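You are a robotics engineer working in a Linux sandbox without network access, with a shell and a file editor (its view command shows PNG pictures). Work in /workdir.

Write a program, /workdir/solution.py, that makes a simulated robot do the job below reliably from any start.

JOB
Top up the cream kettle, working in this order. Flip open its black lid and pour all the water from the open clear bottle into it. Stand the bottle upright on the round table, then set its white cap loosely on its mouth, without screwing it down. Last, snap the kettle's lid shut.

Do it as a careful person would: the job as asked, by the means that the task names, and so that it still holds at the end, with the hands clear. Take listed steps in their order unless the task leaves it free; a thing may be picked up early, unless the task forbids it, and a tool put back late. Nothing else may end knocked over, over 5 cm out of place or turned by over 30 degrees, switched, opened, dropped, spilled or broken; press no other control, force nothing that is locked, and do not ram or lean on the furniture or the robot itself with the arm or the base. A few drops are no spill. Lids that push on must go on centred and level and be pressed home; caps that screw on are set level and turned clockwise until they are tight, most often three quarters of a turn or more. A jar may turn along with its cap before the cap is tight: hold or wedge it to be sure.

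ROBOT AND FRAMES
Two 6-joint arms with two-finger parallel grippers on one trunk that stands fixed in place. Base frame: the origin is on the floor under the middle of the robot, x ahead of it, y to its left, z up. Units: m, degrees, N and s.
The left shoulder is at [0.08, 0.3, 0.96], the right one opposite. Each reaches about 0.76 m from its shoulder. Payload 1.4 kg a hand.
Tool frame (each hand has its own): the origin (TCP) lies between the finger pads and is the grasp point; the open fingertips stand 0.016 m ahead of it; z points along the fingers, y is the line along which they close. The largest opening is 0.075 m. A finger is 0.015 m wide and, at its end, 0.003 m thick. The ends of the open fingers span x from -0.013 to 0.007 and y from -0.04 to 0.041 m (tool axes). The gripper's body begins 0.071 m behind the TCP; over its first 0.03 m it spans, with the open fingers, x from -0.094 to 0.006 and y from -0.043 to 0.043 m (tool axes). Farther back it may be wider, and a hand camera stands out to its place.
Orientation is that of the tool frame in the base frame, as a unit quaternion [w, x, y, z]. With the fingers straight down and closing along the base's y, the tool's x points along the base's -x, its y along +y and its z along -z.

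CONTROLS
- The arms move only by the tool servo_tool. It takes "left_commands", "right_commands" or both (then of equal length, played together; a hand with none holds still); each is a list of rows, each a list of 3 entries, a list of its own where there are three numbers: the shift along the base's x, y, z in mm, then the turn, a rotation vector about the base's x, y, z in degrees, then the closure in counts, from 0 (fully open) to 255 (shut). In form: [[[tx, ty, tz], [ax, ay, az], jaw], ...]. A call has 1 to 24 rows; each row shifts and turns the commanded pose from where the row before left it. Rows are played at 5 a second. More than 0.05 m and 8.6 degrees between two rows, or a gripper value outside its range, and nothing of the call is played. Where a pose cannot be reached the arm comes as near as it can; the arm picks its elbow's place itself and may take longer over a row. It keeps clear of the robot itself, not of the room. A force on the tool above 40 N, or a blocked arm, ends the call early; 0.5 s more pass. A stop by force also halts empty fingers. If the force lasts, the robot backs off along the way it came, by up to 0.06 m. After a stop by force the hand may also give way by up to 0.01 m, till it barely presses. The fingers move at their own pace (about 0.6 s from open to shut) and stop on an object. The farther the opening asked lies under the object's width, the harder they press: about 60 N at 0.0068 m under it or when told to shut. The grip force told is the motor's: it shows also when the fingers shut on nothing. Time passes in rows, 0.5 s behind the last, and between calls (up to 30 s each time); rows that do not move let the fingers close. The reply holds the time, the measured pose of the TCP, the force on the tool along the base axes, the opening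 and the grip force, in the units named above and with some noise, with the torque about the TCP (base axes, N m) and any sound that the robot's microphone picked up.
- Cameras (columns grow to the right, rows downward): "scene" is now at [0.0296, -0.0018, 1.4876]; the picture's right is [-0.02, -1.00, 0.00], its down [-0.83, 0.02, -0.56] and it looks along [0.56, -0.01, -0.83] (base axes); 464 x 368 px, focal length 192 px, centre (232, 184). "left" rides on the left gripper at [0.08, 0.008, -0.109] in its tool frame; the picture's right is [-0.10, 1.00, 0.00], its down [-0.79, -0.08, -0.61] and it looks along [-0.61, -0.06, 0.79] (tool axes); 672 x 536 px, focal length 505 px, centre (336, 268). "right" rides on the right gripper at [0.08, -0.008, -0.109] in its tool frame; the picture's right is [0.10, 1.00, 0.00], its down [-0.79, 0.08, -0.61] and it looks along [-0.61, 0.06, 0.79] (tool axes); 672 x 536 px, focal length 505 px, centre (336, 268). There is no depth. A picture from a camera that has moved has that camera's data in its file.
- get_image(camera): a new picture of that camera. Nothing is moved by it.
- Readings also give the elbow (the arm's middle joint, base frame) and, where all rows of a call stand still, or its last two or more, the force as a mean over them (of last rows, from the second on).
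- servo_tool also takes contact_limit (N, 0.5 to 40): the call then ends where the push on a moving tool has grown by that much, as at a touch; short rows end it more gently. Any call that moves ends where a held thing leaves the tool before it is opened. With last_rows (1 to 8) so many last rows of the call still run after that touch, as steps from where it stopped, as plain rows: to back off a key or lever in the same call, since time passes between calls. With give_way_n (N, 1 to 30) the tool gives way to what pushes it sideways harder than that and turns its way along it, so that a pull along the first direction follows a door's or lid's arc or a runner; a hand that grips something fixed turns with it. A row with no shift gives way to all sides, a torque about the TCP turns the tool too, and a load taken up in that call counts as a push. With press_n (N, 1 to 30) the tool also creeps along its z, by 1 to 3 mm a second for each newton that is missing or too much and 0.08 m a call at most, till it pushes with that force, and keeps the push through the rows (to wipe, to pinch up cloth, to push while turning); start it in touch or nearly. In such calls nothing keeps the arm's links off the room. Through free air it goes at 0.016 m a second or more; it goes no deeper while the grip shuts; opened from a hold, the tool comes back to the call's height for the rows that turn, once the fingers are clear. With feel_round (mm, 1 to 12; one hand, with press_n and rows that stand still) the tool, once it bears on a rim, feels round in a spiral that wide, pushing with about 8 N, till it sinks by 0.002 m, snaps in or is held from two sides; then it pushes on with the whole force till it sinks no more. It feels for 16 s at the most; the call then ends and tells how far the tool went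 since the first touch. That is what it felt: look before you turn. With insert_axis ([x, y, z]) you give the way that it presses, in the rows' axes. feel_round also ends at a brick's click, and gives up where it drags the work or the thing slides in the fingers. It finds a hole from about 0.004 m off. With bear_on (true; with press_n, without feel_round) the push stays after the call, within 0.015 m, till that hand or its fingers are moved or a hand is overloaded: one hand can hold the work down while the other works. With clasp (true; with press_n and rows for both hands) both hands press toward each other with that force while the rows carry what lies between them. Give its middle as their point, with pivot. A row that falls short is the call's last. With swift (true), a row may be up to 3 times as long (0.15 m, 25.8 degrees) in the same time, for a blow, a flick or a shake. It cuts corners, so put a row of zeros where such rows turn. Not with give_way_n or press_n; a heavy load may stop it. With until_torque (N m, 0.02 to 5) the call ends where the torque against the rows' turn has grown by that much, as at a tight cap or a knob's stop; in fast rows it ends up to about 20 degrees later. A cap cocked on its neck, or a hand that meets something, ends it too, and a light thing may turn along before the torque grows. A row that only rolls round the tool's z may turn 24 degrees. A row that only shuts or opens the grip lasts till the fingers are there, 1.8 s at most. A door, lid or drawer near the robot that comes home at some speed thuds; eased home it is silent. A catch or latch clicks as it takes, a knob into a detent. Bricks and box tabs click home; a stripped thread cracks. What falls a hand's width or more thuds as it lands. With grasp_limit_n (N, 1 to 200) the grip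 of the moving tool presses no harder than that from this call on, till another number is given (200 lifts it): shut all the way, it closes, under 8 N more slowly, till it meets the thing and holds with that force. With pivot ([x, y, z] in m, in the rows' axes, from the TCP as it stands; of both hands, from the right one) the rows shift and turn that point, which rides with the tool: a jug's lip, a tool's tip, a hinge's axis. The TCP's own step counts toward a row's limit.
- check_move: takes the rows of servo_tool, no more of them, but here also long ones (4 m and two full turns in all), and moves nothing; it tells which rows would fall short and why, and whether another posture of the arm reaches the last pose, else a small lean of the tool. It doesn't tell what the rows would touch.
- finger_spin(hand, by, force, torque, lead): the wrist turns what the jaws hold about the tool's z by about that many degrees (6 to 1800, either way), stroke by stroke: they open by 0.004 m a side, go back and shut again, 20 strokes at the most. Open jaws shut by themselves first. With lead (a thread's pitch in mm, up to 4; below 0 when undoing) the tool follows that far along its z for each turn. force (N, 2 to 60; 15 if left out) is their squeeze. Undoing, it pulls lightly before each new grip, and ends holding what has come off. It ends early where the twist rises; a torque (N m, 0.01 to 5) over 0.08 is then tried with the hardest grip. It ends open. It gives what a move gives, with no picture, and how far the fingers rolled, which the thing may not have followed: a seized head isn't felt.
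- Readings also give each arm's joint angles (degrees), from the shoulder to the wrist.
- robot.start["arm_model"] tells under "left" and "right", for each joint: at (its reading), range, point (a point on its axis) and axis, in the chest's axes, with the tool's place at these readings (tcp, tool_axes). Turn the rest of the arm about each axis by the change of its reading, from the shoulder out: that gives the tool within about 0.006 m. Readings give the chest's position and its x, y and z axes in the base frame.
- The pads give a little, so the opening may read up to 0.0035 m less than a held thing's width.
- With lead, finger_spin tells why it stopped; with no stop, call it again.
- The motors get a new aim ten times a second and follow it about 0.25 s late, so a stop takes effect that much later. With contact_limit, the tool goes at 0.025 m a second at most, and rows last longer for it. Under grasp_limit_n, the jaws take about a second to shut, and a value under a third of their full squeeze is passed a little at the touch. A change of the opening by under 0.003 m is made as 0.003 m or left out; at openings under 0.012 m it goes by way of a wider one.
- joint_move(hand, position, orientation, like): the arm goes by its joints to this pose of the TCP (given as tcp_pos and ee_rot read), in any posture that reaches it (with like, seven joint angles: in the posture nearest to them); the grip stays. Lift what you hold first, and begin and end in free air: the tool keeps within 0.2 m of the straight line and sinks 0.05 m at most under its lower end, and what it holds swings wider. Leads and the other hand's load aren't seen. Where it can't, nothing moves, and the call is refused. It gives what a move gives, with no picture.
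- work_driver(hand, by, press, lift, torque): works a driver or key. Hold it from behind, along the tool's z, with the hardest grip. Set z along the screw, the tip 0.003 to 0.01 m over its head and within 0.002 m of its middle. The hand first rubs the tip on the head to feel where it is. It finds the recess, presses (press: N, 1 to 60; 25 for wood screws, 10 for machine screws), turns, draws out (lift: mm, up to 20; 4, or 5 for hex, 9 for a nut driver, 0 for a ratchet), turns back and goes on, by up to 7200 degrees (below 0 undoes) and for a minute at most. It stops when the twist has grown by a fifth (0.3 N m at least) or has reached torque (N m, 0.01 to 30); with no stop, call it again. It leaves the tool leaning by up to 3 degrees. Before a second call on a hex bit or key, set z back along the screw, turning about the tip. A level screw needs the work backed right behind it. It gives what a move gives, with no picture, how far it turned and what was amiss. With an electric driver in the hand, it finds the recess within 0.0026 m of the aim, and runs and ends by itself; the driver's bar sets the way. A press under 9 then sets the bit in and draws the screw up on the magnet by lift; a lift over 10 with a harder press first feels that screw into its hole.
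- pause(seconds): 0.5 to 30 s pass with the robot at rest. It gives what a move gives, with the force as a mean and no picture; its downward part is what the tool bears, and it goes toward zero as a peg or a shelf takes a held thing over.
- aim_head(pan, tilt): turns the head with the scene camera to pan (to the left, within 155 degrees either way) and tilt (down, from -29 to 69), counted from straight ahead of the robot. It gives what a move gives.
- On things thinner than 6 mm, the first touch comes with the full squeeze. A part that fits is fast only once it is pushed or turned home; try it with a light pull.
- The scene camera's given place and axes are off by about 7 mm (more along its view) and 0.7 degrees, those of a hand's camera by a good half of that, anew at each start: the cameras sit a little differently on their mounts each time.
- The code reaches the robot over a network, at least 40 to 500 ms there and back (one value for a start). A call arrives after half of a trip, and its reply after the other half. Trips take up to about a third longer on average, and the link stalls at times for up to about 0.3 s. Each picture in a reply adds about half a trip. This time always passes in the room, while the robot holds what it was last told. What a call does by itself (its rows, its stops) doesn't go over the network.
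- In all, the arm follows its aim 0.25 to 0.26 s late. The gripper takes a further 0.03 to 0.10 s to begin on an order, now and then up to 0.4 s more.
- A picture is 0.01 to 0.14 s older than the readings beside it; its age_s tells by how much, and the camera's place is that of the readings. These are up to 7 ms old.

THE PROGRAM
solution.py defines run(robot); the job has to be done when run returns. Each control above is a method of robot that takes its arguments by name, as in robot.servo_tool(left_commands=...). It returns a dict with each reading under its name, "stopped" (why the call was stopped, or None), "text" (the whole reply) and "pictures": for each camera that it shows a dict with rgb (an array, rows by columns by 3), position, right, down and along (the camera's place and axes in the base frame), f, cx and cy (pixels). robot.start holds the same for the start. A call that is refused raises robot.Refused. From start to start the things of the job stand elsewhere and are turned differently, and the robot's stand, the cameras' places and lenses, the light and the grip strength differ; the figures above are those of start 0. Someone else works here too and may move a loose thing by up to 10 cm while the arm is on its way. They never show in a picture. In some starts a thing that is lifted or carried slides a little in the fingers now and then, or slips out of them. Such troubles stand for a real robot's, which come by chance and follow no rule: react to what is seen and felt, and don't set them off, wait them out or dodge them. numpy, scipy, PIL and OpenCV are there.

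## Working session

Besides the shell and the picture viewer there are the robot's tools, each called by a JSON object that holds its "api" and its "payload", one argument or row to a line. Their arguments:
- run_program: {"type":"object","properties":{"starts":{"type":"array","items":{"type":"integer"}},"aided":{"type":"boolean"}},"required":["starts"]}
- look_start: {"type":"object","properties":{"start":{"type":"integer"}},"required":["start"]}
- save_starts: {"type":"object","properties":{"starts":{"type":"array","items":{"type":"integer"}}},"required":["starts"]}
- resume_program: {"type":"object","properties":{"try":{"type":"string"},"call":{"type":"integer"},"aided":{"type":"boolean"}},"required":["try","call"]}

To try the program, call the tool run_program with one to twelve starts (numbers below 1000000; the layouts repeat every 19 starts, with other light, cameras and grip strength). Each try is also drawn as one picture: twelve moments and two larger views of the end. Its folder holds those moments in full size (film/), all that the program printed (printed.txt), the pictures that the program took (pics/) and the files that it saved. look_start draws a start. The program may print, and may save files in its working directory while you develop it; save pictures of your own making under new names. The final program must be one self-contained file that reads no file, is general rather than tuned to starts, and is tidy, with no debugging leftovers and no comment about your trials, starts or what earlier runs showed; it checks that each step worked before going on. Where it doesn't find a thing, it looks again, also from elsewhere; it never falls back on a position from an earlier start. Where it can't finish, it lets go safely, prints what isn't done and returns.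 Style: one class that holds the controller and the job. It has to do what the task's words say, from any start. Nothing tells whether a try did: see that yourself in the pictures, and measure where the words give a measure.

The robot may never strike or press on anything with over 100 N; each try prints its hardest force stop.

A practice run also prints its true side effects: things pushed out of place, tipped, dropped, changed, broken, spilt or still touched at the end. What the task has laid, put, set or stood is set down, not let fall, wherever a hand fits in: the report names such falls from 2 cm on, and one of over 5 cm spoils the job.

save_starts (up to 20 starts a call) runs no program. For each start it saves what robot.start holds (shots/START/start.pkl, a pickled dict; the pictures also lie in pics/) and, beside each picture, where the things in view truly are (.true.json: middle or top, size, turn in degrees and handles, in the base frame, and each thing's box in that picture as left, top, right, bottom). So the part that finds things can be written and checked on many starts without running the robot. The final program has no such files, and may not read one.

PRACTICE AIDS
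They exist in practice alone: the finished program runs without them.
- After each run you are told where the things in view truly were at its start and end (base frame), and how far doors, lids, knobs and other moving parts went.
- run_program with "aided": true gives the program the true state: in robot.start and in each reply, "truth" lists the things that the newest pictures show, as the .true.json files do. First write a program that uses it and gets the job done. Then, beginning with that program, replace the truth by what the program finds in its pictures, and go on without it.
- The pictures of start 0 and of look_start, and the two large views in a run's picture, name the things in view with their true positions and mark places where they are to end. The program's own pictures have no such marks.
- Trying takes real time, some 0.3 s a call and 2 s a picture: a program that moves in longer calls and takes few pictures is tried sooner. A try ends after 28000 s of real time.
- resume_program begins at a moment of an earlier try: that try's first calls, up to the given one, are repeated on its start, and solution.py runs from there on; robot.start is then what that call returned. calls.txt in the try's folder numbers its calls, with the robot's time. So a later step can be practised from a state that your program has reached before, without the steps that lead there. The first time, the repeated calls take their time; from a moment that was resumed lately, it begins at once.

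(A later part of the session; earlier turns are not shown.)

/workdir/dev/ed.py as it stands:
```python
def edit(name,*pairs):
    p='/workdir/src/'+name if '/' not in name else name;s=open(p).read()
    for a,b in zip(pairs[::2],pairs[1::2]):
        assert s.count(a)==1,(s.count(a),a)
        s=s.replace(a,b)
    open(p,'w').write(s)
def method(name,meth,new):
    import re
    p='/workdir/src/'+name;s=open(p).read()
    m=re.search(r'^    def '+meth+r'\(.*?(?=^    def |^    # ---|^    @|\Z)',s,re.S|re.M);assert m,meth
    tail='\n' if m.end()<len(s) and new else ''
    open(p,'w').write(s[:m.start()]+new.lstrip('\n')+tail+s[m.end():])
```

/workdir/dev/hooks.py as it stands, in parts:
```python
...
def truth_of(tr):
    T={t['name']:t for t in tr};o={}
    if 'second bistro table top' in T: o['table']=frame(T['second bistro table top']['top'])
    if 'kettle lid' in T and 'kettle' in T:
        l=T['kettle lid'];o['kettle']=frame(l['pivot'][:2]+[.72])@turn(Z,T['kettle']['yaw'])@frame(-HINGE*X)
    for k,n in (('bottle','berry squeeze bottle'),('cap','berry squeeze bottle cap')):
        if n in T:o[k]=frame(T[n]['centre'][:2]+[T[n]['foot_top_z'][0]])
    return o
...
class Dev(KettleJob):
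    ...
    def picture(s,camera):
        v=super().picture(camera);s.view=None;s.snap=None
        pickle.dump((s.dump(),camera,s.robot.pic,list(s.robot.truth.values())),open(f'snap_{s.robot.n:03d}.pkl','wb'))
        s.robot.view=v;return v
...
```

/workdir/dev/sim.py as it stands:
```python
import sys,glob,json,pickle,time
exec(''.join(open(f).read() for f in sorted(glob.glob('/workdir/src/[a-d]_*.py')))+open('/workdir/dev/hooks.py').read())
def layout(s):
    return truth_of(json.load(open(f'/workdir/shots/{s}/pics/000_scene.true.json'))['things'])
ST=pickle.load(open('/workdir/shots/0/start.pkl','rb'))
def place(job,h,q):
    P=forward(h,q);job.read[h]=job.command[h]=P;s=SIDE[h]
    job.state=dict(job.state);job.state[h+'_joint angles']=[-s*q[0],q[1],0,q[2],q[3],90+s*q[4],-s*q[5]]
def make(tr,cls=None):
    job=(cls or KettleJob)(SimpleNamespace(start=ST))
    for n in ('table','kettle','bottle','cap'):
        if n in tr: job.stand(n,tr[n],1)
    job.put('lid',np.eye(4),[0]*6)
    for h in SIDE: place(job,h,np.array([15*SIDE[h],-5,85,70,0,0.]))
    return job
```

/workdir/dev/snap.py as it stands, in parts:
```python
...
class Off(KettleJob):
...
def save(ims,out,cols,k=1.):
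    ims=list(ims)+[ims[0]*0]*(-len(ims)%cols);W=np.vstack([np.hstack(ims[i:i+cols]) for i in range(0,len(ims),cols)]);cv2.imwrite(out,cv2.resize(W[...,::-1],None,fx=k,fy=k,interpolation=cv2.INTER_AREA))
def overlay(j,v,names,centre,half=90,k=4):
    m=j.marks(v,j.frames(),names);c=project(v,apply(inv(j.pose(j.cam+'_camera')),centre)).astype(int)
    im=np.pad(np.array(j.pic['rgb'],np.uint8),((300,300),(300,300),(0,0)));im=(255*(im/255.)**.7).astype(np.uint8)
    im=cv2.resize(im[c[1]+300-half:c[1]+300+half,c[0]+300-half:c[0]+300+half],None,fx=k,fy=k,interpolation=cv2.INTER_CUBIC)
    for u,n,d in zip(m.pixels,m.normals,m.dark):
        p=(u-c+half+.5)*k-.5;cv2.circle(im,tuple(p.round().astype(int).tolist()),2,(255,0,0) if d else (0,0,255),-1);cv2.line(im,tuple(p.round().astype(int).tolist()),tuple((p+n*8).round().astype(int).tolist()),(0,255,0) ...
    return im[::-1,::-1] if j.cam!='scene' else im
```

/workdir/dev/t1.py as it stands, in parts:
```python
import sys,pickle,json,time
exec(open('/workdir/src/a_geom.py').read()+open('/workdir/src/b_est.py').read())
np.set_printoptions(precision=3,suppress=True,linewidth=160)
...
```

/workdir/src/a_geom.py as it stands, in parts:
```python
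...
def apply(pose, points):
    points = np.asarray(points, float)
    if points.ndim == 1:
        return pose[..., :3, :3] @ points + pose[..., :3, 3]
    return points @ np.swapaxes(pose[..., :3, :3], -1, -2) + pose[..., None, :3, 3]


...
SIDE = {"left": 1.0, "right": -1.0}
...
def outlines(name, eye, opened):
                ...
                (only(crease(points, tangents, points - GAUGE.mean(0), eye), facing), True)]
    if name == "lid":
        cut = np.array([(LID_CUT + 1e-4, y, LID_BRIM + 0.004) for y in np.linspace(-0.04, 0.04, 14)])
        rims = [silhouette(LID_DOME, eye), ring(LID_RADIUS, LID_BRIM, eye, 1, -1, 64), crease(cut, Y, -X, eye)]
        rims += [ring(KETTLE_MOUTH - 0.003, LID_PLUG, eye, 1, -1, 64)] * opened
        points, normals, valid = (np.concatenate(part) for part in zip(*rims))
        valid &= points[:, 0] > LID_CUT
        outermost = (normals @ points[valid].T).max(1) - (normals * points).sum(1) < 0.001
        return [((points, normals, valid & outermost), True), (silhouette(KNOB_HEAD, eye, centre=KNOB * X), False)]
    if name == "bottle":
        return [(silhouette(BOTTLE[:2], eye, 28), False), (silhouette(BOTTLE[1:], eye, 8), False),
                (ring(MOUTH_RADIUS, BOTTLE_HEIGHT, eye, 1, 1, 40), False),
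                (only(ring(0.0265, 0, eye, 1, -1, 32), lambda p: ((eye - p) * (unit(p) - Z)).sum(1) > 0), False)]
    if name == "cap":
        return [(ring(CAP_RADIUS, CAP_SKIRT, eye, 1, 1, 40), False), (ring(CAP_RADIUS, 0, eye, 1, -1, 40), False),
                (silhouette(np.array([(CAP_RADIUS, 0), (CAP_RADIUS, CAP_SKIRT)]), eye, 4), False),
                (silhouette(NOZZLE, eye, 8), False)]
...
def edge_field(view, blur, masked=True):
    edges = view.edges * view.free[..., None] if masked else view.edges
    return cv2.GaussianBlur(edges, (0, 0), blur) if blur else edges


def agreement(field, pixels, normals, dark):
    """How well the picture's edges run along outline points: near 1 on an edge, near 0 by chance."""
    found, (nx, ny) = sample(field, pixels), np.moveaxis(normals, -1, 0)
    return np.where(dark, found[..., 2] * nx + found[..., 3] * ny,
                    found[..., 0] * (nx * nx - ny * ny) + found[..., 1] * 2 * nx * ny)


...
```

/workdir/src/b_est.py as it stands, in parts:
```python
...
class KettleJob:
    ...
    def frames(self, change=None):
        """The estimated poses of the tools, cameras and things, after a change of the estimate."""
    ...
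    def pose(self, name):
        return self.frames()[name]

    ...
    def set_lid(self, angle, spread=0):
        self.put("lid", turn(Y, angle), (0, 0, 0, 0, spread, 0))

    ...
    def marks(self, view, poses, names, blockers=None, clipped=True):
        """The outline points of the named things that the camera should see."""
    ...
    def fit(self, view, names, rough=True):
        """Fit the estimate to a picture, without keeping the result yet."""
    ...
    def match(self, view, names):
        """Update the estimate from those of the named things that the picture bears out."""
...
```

```bash
cd /workdir; awk '/^>> open_lid/,/^xx/' runs/016_start3/trace.txt | cut -c1-230 | head -84
```

```text
>> open_lid
   plan [('left', np.float64(2.94), array([-28.,  53.,  56.,  12.,  33., -18.]), array([ -6.,  40., 108., -60.,  -8., -89.]))] 0.1s
#16 t33.1 servo_tool right n10 p[ 0.361 -0.381  1.088] F[ 0.4  1.5 -3.4] T[ 0.   -0.08  0.06] w0.075 g0.1   
#17 t36.4 servo_tool left n11 p[0.542 0.137 0.988] F[-0.3  0.3  1. ] T[-0.01  0.04  0.05] w0.075 g0.0   
#18 pic left
   look left ('kettle', 0.13) table:0.36 bottle:0.88 cap:0.54 kettle:0.68 lid:0.82 | jump left 1.3/0.3 | err kettle[-2.  4.  0.] bottle[-1.  5.  0.] cap[0. 3. 0.] lid 0.0 -0.0
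#19 t40.6 servo_tool left n9 p[0.613 0.057 0.968] F[ 5.7 -3.9  0.2] T[ 0.08  0.06 -0.06] w0.075 g0.1   
#20 pic left
   look left ('kettle',) bottle:0.65 lid:0.45 | jump left 3.3/1.1 table 1.9/0.0 kettle 1.3/0.4 bottle 1.2/0.0 cap 2.2/0.0 lid 1.3/0.4 | err kettle[-1.  6.  0.] bottle[-1.  6.  0.] cap[-1.  5.  0.] lid 0.0 -0.0
#21 t43.8 servo_tool left n6 p[0.644 0.06  0.969] F[-1.5  0.9  1.1] T[0.02 0.   0.06] w0.075 g0.1   
   off before [-5.001 -0.038 -4.364  0.128 -0.494 -0.187] base [-1.7   -0.32   6.408]
#22 t45.5 servo_tool left n3 p[0.645 0.06  0.963] F[-6.5  4.9 -0.7] T[-0.02 -0.05  0.02] w0.075 g0.0   
   off after [-0.397 -0.622 -1.915 -0.181 -0.026  0.034] base [-1.425 -0.866  1.196]
#23 pic left
   look left ('kettle',) bottle:0.62 lid:0.49 | jump left 4.6/0.3 | err kettle[-2.  6.  0.] bottle[-1.  6.  0.] cap[-1.  5.  0.] lid 0.0 -0.0
#24 t48.7 servo_tool left n6 p[0.676 0.068 0.951] F[-6.9  3.4 -1.1] T[-0.03 -0.04  0.02] w0.075 g0.1   
   off before [-3.092 -0.112  0.153  0.056 -0.118 -0.623] base [1.491 0.137 2.713]
#25 t50.3 servo_tool left n3 p[0.675 0.068 0.945] F[ 1.8 -1.3  1.1] T[-0.01  0.01  0.04] w0.075 g0.0   
#26 t51.9 servo_tool left n3 p[0.674 0.067 0.945] F[-3.9  1.9 -0.4] T[-0.09 -0.07  0.07] w0.075 g0.0   
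#27 t53.5 servo_tool left n3 p[0.675 0.068 0.948] F[-4.9  2.3 -1.3] T[-0.04 -0.07  0.06] w0.075 g0.0   
   off after [0.566 0.366 0.74  0.024 0.136 0.208] base [ 0.351  0.43  -0.833]
#28 t57.5 servo_tool left n2 p[0.674 0.068 0.95 ] F[-6.1  2.5 -0.3] T[-0.03 -0.08 -0.07] w0.023 g18.9   
#29 t63.3 servo_tool left n24 p[0.65  0.159 1.001] F[ 0.3 -1.3  2.9] T[ 0.14 -0.08  0.03] w0.023 g18.8   
#30 t64.5 servo_tool left n1 p[0.649 0.16  1.001] F[ 3.7 -1.3  2.4] T[ 0.15 -0.07  0.11] w0.0228 g17.9   
#31 t66.2 servo_tool left n2 p[0.649 0.161 1.002] F[ 1.6 -1.5  1.5] T[0.04 0.11 0.05] w0.0498 g0.1   
#32 t68.6 servo_tool left n7 p[0.589 0.194 0.989] F[ 6.  -1.  -3.3] T[0.02 0.03 0.07] w0.0498 g0.1   
#33 t70.2 servo_tool left n2 p[0.589 0.194 0.99 ] F[ 2.4 -0.3 -2.4] T[0.03 0.03 0.01] w0.0748 g0.0   
>> lid_is_open left
#34 t74.8 servo_tool left n17 p[0.529 0.139 1.01 ] F[-5.6  1.7 -3.6] T[-0.09  0.    0.  ] w0.0748 g0.0   
#35 pic left
   look left ('kettle', 0.13) bottle:0.88 kettle:0.86 | jump left 1.0/0.2 | err kettle[-2.  5.  0.] bottle[-1.  6.  0.] cap[-1.  5.  0.] lid 82.0 82.0
#36 t79.7 servo_tool left n10 p[0.368 0.374 1.096] F[-0.4  1.  -0.3] T[ 0.03 -0.1  -0.11] w0.0748 g0.0   
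#37 pic scene
   look scene ('kettle',) table:0.81 bottle:0.63 cap:0.60 kettle:0.89 lid:0.59 | jump | err kettle[-1.  5.  0.] bottle[-1.  6.  0.] cap[-1.  5.  0.] lid 82.0 82.0
#38 t84.1 servo_tool left n10 p[0.512 0.141 1.   ] F[-3.2  2.   0.1] T[-0.03  0.02  0.02] w0.0748 g0.0   
#39 pic left
   look left ('kettle', 0.13) bottle:0.72 kettle:0.86 | jump left 1.8/0.2 | err kettle[-2.  5.  0.] bottle[-1.  6.  0.] cap[-1.  5.  0.] lid 82.0 82.0
#40 t88.9 servo_tool left n10 p[0.366 0.374 1.092] F[-0.5 -0.3 -2.9] T[-0.03 -0.04 -0.02] w0.0748 g0.1   
#41 pic scene
   look scene ('kettle',) table:0.81 bottle:0.63 cap:0.61 kettle:0.89 lid:0.60 | jump | err kettle[-1.  5.  0.] bottle[-1.  6.  0.] cap[-1.  5.  0.] lid 82.0 82.0
<< lid_is_open False 41.5s
!! open_lid Failure('the lid has not stayed open')
>> withdraw
#42 t92.0 servo_tool left n4 p[0.366 0.374 1.093] F[ 0.3 -0.9 -1.7] T[ 0.02 -0.02 -0.03] w0.0748 g0.0   
#43 t93.4 servo_tool left n2 p[0.366 0.374 1.093] F[ 0.1 -0.6 -2.2] T[ 0.03 -0.03  0.01] w0.0748 g0.0   
#44 t95.2 servo_tool right n4 p[ 0.36  -0.382  1.091] F[ 2.1 -0.2  0.3] T[-0.01 -0.03  0.02] w0.075 g0.0   
#45 t96.6 servo_tool right n2 p[ 0.36  -0.382  1.091] F[2.6 0.7 1.1] T[-0.04  0.    0.02] w0.075 g0.1   
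<< withdraw  10.5s
== withdraw45 after call 45
>> find
#46 t99.8 servo_tool left n11 p[0.53  0.154 0.966] F[-4.8  1.8 -0.8] T[-0.02  0.06 -0.01] w0.0748 g0.0   
#47 pic left
   look left ('kettle', 0.597) table:0.39 bottle:0.87 cap:0.51 kettle:0.79 | jump left 1.1/0.1 | err kettle[-2.  5.  0.] bottle[-2.  6.  0.] cap[-1.  5.  0.] lid 0.0 82.0
#48 t104.9 servo_tool left n11 p[0.367 0.373 1.097] F[4.6 0.  3.1] T[ 0.03 -0.02 -0.07] w0.0748 g0.0   
#49 t108.4 servo_tool right n12 p[ 0.557 -0.137  0.925] F[-9.3 -3.2 -2.7] T[ 0.01 -0.05 -0.01] w0.075 g0.1   
#50 pic right
   look right ('bottle', 0.597) table:0.52 kettle:0.82 bottle:0.71 | jump right 1.5/0.3 | err kettle[-1.  6.  0.] bottle[-1.  7.  0.] cap[-1.  6.  0.] lid 0.0 82.0
#51 t111.6 servo_tool right n5 p[ 0.47  -0.188  0.901] F[6.3 2.  0.1] T[-0.06  0.08 -0.04] w0.075 g0.0   
#52 pic right
   look right ('cap', 0.597) table:0.55 kettle:0.86 bottle:0.71 cap:0.61 | jump right 1.6/0.4 | err kettle[-1.  6.  0.] bottle[-1.  6.  0.] cap[-0.  5.  0.] lid 0.0 82.0
<< find  33.4s
>> open_lid
   plan [('left', np.float64(2.94), array([-27.,  53.,  57.,  12.,  33., -18.]), array([ -6.,  40., 108., -59.,  -8., -89.]))] 0.1s
#53 t116.0 servo_tool right n10 p[ 0.357 -0.384  1.089] F[ 1.3  0.8 -1.6] T[-0.04 -0.07  0.  ] w0.075 g0.1   
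#54 t119.2 servo_tool left n11 p[0.536 0.137 0.988] F[-7.3  3.1 -2.9] T[-0.05  0.02  0.02] w0.0748 g0.0   
#55 pic left
   look left ('kettle', 0.13) bottle:0.88 cap:0.45 kettle:0.70 | jump left 1.4/0.2 | err kettle[-2.  6.  0.] bottle[-1.  7.  0.] cap[-1.  6.  0.] lid 0.0 82.0
#56 t123.8 servo_tool left n9 p[0.613 0.057 0.975] F[ 8.2 -4.7  0.7] T[ 0.05  0.11 -0.11] w0.0748 g0.1  click heard: click
#57 pic left
   look left ('kettle',) bottle:0.63 lid:0.49 | jump left 2.3/0.6 | err kettle[-2.  6.  0.] bottle[-1.  7.  0.] cap[-1.  6.  0.] lid 0.0 -0.0
#58 t127.0 servo_tool left n6 p[0.644 0.061 0.968] F[-6.8  3.1 -0.4] T[-0.03 -0.05  0.06] w0.0748 g0.1   
   off before [-4.243  0.362 -4.483  0.204 -0.523 -0.35 ] base [-2.199 -0.016  5.779]
#59 t128.7 servo_tool left n3 p[0.647 0.06  0.962] F[-6.5  3.5  0.2] T[-0.05  0.01  0.02] w0.0748 g0.1   
   off after [-0.453 -1.056  0.19   0.154 -0.136 -0.169] base [ 0.545 -0.977  0.324]
#60 pic left
   look left ('kettle',) bottle:0.46 lid:0.54 | jump left 4.5/0.3 | err kettle[-2.  6.  0.] bottle[-1.  7.  0.] cap[-1.  6.  0.] lid 0.0 -0.0
#61 t131.9 servo_tool left n6 p[0.675 0.068 0.951] F[-7.   3.3 -0.4] T[-0.04 -0.07  0.03] w0.0748 g0.0   
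   off before [-2.77   0.051 -0.101  0.1   -0.297 -0.425] base [1.098 0.245 2.534]
#62 t133.6 servo_tool left n3 p[0.675 0.067 0.948] F[-2.4  0.1 -0.2] T[ 0.   -0.03  0.03] w0.0748 g0.0   
   off after [ 0.024 -0.728  0.277  0.202  0.095 -0.194] base [ 0.361 -0.676 -0.143]
#63 t137.6 servo_tool left n2 p[0.675 0.069 0.948] F[-2.6  0.4  1. ] T[-0.09 -0.01  0.06] w0.023 g16.8   
#64 t143.4 servo_tool left n24 p[0.65  0.158 1.001] F[ 2.7 -1.   2.5] T[ 0.05 -0.01  0.02] w0.023 g16.0   
#65 t144.8 servo_tool left n1 p[0.649 0.159 1.   ] F[ 3.3 -2.1  4.1] T[ 0.21  0.26 -0.03] w0.0228 g19.8   
#66 t146.4 servo_tool left n2 p[0.65  0.163 1.001] F[ 1.4 -0.7  2.4] T[ 0.1   0.05 -0.02] w0.0498 g0.1   
```

```bash
cd /workdir/dev; cat > t6.py <<'EOF'
from snap import *
ims=[]
for f in sys.argv[1:]:
    j=Off('/workdir/runs/'+f+'.pkl');v=j.picture(j.cam);j.set_lid(82);j.match(v,[n for n in j.known if n!='lid']);o=[]
    for a in (0,82):
        j.set_lid(a,2);r=j.fit(v,['lid']);o.append('%d: %.2f n%d'%(a,r.scores['lid'],r.counts['lid']));j.set_lid(a)
        h,k=(30,8) if j.cam=='scene' else (160,1.5)
        ims.append(overlay(j,v,['lid'],apply(j.pose('kettle'),(0.02,0,.24)),h,k))
    print(f,j.cam,*o)
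save(ims,'/tmp/g.png',4,.8)
EOF
python3 t6.py 016_start3/snap_{035,037,050,039}; cd ..; grep -n blocked runs/016_start14/trace.txt | cut -c1-100; sed -n 58,62p runs/016_start14/calls.txt | cut -c1-400
```

```text
016_start3/snap_035 left 0: 0.31 n66 82: 0.27 n73
016_start3/snap_037 scene 0: 0.71 n56 82: 0.62 n44
016_start3/snap_050 right 0: 0.74 n9 82: 0.80 n2
016_start3/snap_039 left 0: 0.40 n60 82: 0.31 n69
120:#60 t124.4 servo_tool right n3 p[0.593 0.045 0.971] F[ 1.4  0.  -1.4] T[ 0.04  0.02 -0.03] w0.05
122:!! pour Failure('the right hand was stopped (stopped in row 3 (right hand): the arm was blocked;
177:#87 t182.2 servo_tool right n3 p[0.601 0.042 0.971] F[ 0.5  0.3 -0.7] T[ 0.05 -0.02 -0.03] w0.05
179:!! pour Failure('the right hand was stopped (stopped in row 3 (right hand): the arm was blocked;
233:#113 t235.2 servo_tool right n3 p[0.595 0.038 0.971] F[ 0.7  0.7 -1.4] T[ 0.03  0.05 -0.04] w0.0
235:!! pour Failure('the right hand was stopped (stopped in row 3 (right hand): the arm was blocked;
284:#136 t283.1 servo_tool right n6 p[0.597 0.036 0.968] F[ 0.4  0.1 -0.8] T[0.03 0.05 0.  ] w0.0573
286:!! pour Failure('the right hand was stopped (stopped in row 6 (right hand): the arm was blocked;
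340:#162 t335.9 servo_tool right n3 p[0.595 0.044 0.973] F[-0.3  1.2 -0.9] T[ 0.04  0.01 -0.02] w0.0
342:!! pour Failure('the right hand was stopped (stopped in row 3 (right hand): the arm was blocked;
391:#185 t386.5 servo_tool right n6 p[0.595 0.047 0.974] F[ 0.1 -0.2 -2. ] T[0.09 0.05 0.01] w0.0573
393:!! pour Failure('the right hand was stopped (stopped in row 6 (right hand): the arm was blocked;
58 120.3 s servo_tool
59 122.4 s servo_tool
60 124.4 s servo_tool
61 129.0 s servo_tool
62 130.7 s servo_tool
```

View /tmp/g.png

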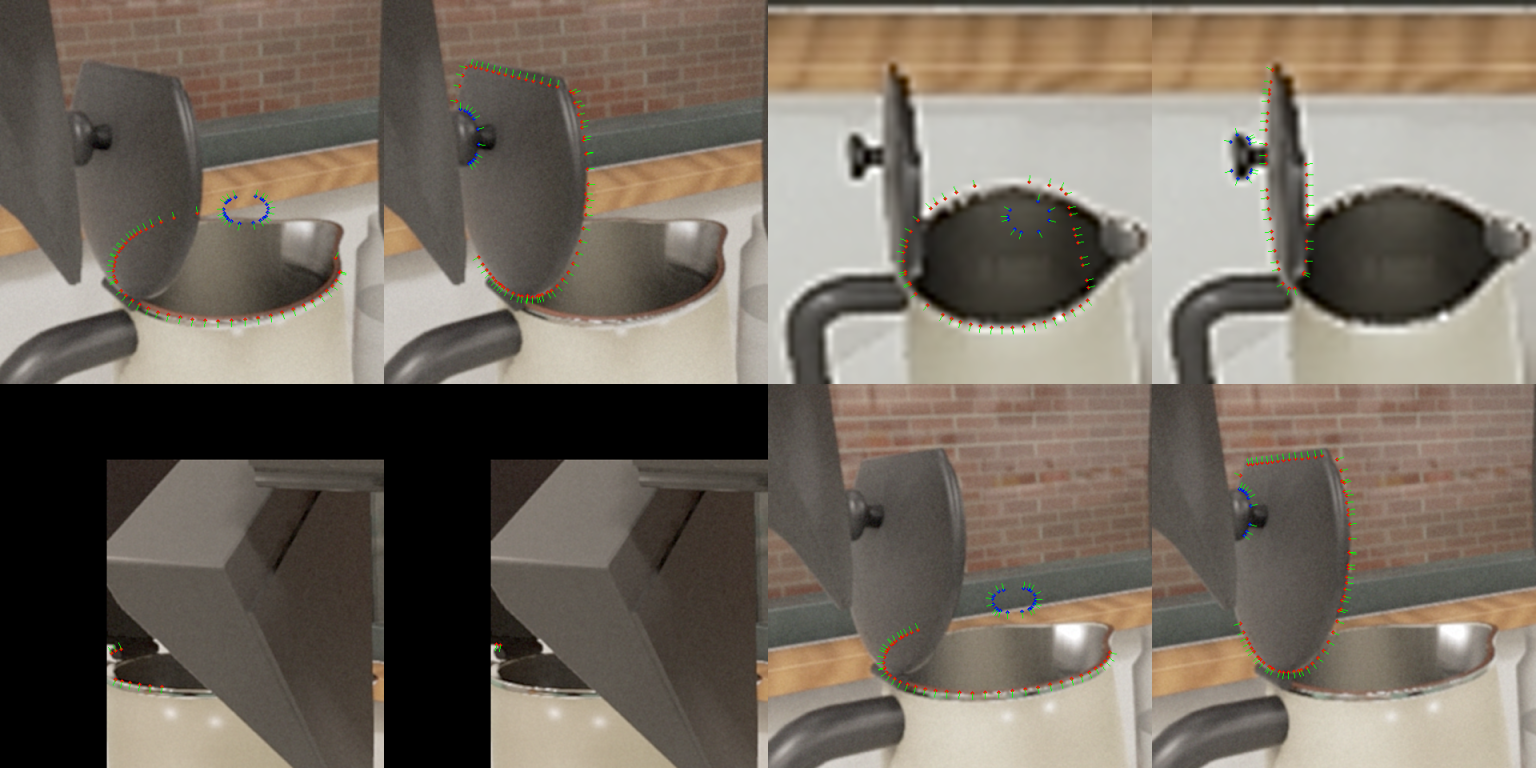

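```bash
cd /workdir/dev; python3 - <<'EOF'
from ed import *
edit('a_geom.py','valid & outermost), True), (silhouette','valid & outermost), not opened), (silhouette')
EOF
cat > t7.py <<'EOF'
from snap import *
from multiprocessing import Pool
def one(f):
    j=Off(f)
    if 'kettle' not in j.known or 'lid' not in j.known: return
    now=[t['now'] for t in j.truth if t['name']=='kettle lid'][0]
    j.load={h:0. for h in SIDE};j.trim={h:np.zeros(6) for h in SIDE}
    v=j.picture(j.cam);j.set_lid(82)
    if len(j.marks(v,j.frames(),['lid']).names)<40: return
    j.match(v,[n for n in j.known if n!='lid']);o=[]
    j.set_lid(82,1);r=j.fit(v,['lid']);m=j.marks(v,j.frames(r.change),['lid'])
    if not len(m.names): return
    a=agreement(edge_field(v,.7*v.grain,False),m.pixels[None],m.normals,m.dark)[0];hi=m.points[:,2]>.72+.225
    return (now>40,j.cam=='scene',round(float(r.scores['lid']),2),r.counts['lid'],round(float(a[hi].mean()),2),int(hi.sum()),f[14:-4])
fs=sorted(glob.glob('/workdir/runs/01[056]*/snap*'))
R=[r for r in Pool(2).map(one,fs) if r]
for key in ((0,0),(0,1),(1,0),(1,1)):
    r=sorted([x for x in R if x[:2]==key],key=lambda x:x[4]*(1 if key[0] else -1));print('open' if key[0] else 'shut','scene' if key[1] else 'hand',len(r))
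    for x in r[:7]: print('   ',x[2:])
EOF
time python3 t7.py 2>&1 | grep -v Warn
```

```text
shut hand 29
    (0.17, 42, 0.27, 11, '016_start3/snap_168')
    (0.23, 26, 0.26, 10, '016_start14/snap_017')
    (0.18, 40, 0.24, 5, '016_start3/snap_205')
    (0.15, 42, 0.21, 9, '016_start3/snap_020')
    (0.13, 38, 0.18, 13, '016_start3/snap_134')
    (0.14, 41, 0.17, 12, '016_start3/snap_057')
    (0.13, 44, 0.16, 14, '016_start3/snap_092')
shut scene 0
open hand 61
    (0.38, 68, 0.32, 44, '016_start3/snap_150')
    (0.42, 72, 0.36, 47, '016_start3/snap_108')
    (0.4, 66, 0.37, 41, '016_start3/snap_127')
    (0.39, 73, 0.37, 45, '016_start3/snap_185')
    (0.41, 69, 0.38, 48, '016_start3/snap_181')
    (0.41, 71, 0.39, 46, '016_start3/snap_123')
    (0.48, 68, 0.4, 46, '016_start3/snap_146')
open scene 20
    (0.05, 43, 0.08, 37, '016_start0/snap_070')
    (0.5, 48, 0.58, 36, '015_start5/snap_038')
    (0.5, 48, 0.58, 36, '015_start5/snap_055')
    (0.61, 49, 0.59, 36, '016_start5/snap_034')
    (0.61, 52, 0.59, 38, '016_start5/snap_052')
    (0.55, 49, 0.65, 34, '010_start5/snap_026')
    (0.58, 44, 0.65, 36, '016_start3/snap_106')
real	0m53.389s
user	1m43.394s
sys	0m0.841s
```

```bash
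cd /workdir; awk '/^>> open_lid/,/^>> bring/' runs/016_start0/trace.txt | cut -c1-210 | grep -v "^#.*pic" | head -80
```

```text
>> open_lid
   plan [('left', np.float64(2.96), array([-15.,   9., 126., -19.,  -8.,   4.]), array([-15.,  36.,  57.,  58.,  -8.,   4.])), ('right', np.float64(2.95), array([ 49.,  42., 100., -47.,  -6., -44.]), array([ 43
#18 t32.8 servo_tool right n6 p[0.44  0.017 0.955] F[ 1.1 -0.1  0.8] T[-0.08  0.04  0.04] w0.075 g0.0   
   look right ('kettle', 0.13) table:0.81 bottle:0.79 kettle:0.70 lid:0.67 | jump right 3.5/0.6 | err kettle[ 1. -3.  0.] bottle[-0. -3.  0.] cap[-0. -2.  0.] lid 0.0 -0.0
#20 t36.9 servo_tool right n14 p[ 0.365 -0.378  1.096] F[3.5 0.1 3.5] T[ 0.   -0.04  0.  ] w0.075 g0.0   
#21 t39.3 servo_tool left n9 p[0.411 0.231 0.987] F[ 0.7 -0.6  1.9] T[0.06 0.07 0.03] w0.075 g0.1   
   look left ('kettle', 0.13) table:0.83 bottle:0.83 cap:0.44 kettle:0.55 lid:0.92 | jump left 1.2/0.2 | err kettle[ 1. -3.  0.] bottle[-0. -3.  0.] cap[-0. -2.  0.] lid 0.0 -0.0
#23 t42.3 servo_tool left n8 p[0.455 0.186 0.976] F[ 5.4 -0.9  0.8] T[ 0.06  0.11 -0.03] w0.075 g0.1   
   look left ('kettle',) bottle:0.75 lid:0.46 | jump left 3.9/0.4 | err kettle[-0. -3.  0.] bottle[-1. -3.  0.] cap[-1. -2.  0.] lid 0.0 -0.0
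#25 t44.9 servo_tool left n7 p[0.486 0.173 0.959] F[-3.8  1.1  0.4] T[ 0.03  0.06 -0.06] w0.075 g0.0   
   off before [ 4.018  0.821 -3.416  0.239  0.839  0.06 ] base [-4.119  2.656 -2.114]
#26 t46.1 servo_tool left n3 p[0.489 0.171 0.962] F[-2.9  2.  -0.5] T[ 0.01  0.04 -0.03] w0.075 g0.1   
   off after [-0.748  0.123 -0.738 -0.304 -0.081  0.022] base [-0.26   0.245  0.996]
   look left ('kettle',) bottle:0.75 lid:0.69 | jump left 1.4/0.3 | err kettle[-0. -3.  0.] bottle[-0. -3.  0.] cap[-1. -3.  0.] lid 0.0 -0.0
#28 t48.0 servo_tool left n5 p[0.514 0.16  0.948] F[-5.8  2.6  0.9] T[ 0.04  0.04 -0.04] w0.075 g0.0   
   off before [-0.146 -0.205  0.315 -0.113  0.04   0.283] base [ 0.239 -0.325 -0.007]
   off after [-0.146 -0.205  0.315 -0.113  0.04   0.283] base [ 0.239 -0.325 -0.007]
#29 t52.6 servo_tool left n2 p[0.515 0.16  0.949] F[-3.8  1.2  0.7] T[-0.03 -0.03 -0.03] w0.0231 g16.5   
#30 t55.4 servo_tool left n11 p[0.543 0.153 0.987] F[-10.5   2.5  -5. ] T[-0.16 -0.07 -0.06] w0.0231 g16.8   
   off before [ 0.784 -0.024  1.397 -0.556 -0.461  0.066] base [-0.061 -0.154 -1.594]
   off after [ 0.784 -0.024  1.397 -0.556 -0.461  0.066] base [-0.061 -0.154 -1.594]
#31 t56.8 servo_tool right n2 p[ 0.363 -0.378  1.095] F[ 2.4 -0.3  2.4] T[0.   0.   0.01] w0.0 g45.5   
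#32 t61.1 servo_tool right n18 p[0.458 0.108 0.948] F[-3.9 -6.8  1.7] T[-0.03  0.08  0.03] w0.0 g45.6   
   off before [ 2.319 -0.429 -3.625  0.068  0.662  0.361] base [-1.321 -3.991 -1.015]
#33 t62.3 servo_tool right n3 p[0.459 0.113 0.95 ] F[-4.1 -5.3  1.6] T[0.02 0.06 0.03] w0.0 g45.3   
   off after [-1.773 -0.491  0.109  0.129 -0.145  0.296] base [-0.453  0.823  1.585]
#34 t64.5 servo_tool right n8 p[0.499 0.157 0.95 ] F[-4.2 -4.3  1.4] T[ 0.08 -0.04 -0.06] w0.0 g45.6   
   off before [-7.819 -1.216  0.408  0.465 -0.871  0.334] base [-2.56   4.021  6.329]
#35 t65.7 servo_tool right n3 p[0.503 0.154 0.944] F[-2.7 -1.3  1.1] T[ 0.04 -0.06 -0.02] w0.0 g46.2   
   off after [-0.302 -1.24   1.472  0.155 -0.316 -0.159] base [1.582 0.612 0.958]
#36 t66.9 servo_tool left n2 p[0.543 0.152 0.987] F[-4.5  1.7 -2.9] T[ 0.02  0.03 -0.05] w0.0502 g0.0   
#37 t68.9 servo_tool left n7 p[0.529 0.163 1.054] F[-7.7  0.5 -4.3] T[ 0.   -0.05  0.02] w0.0502 g0.0   
#38 t71.5 servo_tool left n10 p[0.365 0.379 1.094] F[ 3.7 -0.1  2. ] T[-0.03 -0.03  0.02] w0.0502 g0.1   
#39 t74.6 servo_tool right n13 p[0.561 0.138 0.993] F[-2.6 -2.8  0.3] T[ 0.1  -0.01 -0.05] w0.0 g45.5   
#40 t76.6 servo_tool right n7 p[0.51  0.1   0.986] F[ 3.7  2.8 -1.1] T[0.   0.06 0.02] w0.0 g45.8   
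#41 t78.6 servo_tool right n2 p[0.51  0.099 0.985] F[-0.4  0.3  0.9] T[-0.01  0.01  0.05] w0.075 g0.0   
#42 t79.8 servo_tool left n2 p[0.364 0.38  1.093] F[2.8 0.5 0.9] T[-0.02 -0.01 -0.02] w0.075 g0.0   
>> lid_is_open right
#43 t82.9 servo_tool right n12 p[0.419 0.048 0.999] F[-7.  -6.4 -4.8] T[ 0.01 -0.13 -0.02] w0.075 g0.2   
   look right ('kettle', 0.13) table:0.85 bottle:0.72 kettle:0.81 lid:0.67 | jump right 5.9/0.3 table 1.6/0.0 kettle 2.3/0.3 bottle 1.6/0.0 cap 1.5/0.0 lid 2.7/0.3 | err kettle[ 2. -2.  0.] bottle[ 1. -2.  0.] 
<< lid_is_open True 7.9s
<< open_lid  127.5s
== open_lid44 after call 44
>> pour
>> pick_bottle
#45 t87.3 servo_tool right n14 p[ 0.364 -0.379  1.098] F[ 1.5 -0.7 -0.7] T[ 0.03 -0.12 -0.02] w0.075 g0.1   
   pour_plan left 0.125 2.99 0.3s
   pour_plan left 0.112 2.99 0.3s
   pour_plan left 0.097 2.97 0.2s
   pour_plan right 0.125 2.69 0.9s
   pour_plan right 0.112 2.64 0.9s
   pour_plan right 0.097 2.27 0.7s
#46 t94.0 servo_tool left n13 p[0.477 0.038 0.982] F[-5.3  2.9 -0.9] T[0.01 0.01 0.08] w0.075 g0.1   
   look left ('bottle', 0.13) table:0.87 kettle:0.60 lid:1.05 bottle:0.74 | jump | err kettle[ 2. -2.  0.] bottle[ 1. -2.  0.] cap[ 1. -2.  0.] lid 82.0 81.9
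#48 t97.2 servo_tool left n10 p[0.489 0.008 0.848] F[ 1.5 -0.3  2.1] T[ 0.05  0.03 -0.04] w0.075 g0.0   
   look left ('bottle',) kettle:0.70 bottle:0.56 | jump left 2.5/0.3 | err kettle[ 1. -2.  0.] bottle[ 0. -2.  0.] cap[ 0. -2.  0.] lid 82.0 81.9
#50 t99.5 servo_tool left n6 p[ 0.52  -0.007  0.839] F[-2.2  1.5  2.2] T[-0.04 -0.07  0.04] w0.075 g0.0   
   off before [-4.571 -1.565 -0.607 -0.182 -0.799  0.042] base [-0.047 -1.675  4.573]
#51 t100.6 servo_tool left n3 p[ 0.52  -0.005  0.833] F[ 0.3 -0.7 -0.3] T[ 0.01 -0.02  0.07] w0.075 g0.0   
   off after [ 0.83  -0.437 -0.212 -0.081  0.207  0.191] base [-0.555 -0.243 -0.747]
   look left ('bottle',) table:0.91 bottle:0.60 | jump left 3.3/0.2 | err kettle[ 1. -2.  0.] bottle[ 0. -2.  0.] cap[ 0. -2.  0.] lid 82.0 81.9
#53 t103.3 servo_tool left n8 p[ 0.566 -0.021  0.824] F[-4.8  2.4  2.1] T[-0.09 -0.06  0.02] w0.075 g0.2   
   off before [-2.609  1.085 -0.774 -0.202 -0.049 -0.285] base [0.348 1.03  2.721]
#54 t104.5 servo_tool left n3 p[ 0.566 -0.021  0.82 ] F[-4.1  1.9  1.8] T[-0.03 -0.06  0.02] w0.075 g0.1   
   off after [ 0.817  0.269  0.368 -0.133  0.27  -0.267] base [ 0.236  0.193 -0.884]
#55 t106.1 servo_tool left n2 p[ 0.566 -0.021  0.818] F[-3.5  2.   3.2] T[ 0.05  0.09 -0.01] w0.0605 g29.0   
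#56 t108.7 servo_tool left n10 p[ 0.562 -0.018  0.843] F[ 4.7 -4.  -8.9] T[-0.04  0.03  0.02] w0.0605 g29.2   
>> weigh left
<< weigh 4.935547825154037 0.0s
<< pick_bottle  59.2s
== pick_bottle56 after call 56
>> bring_to_kettle
```

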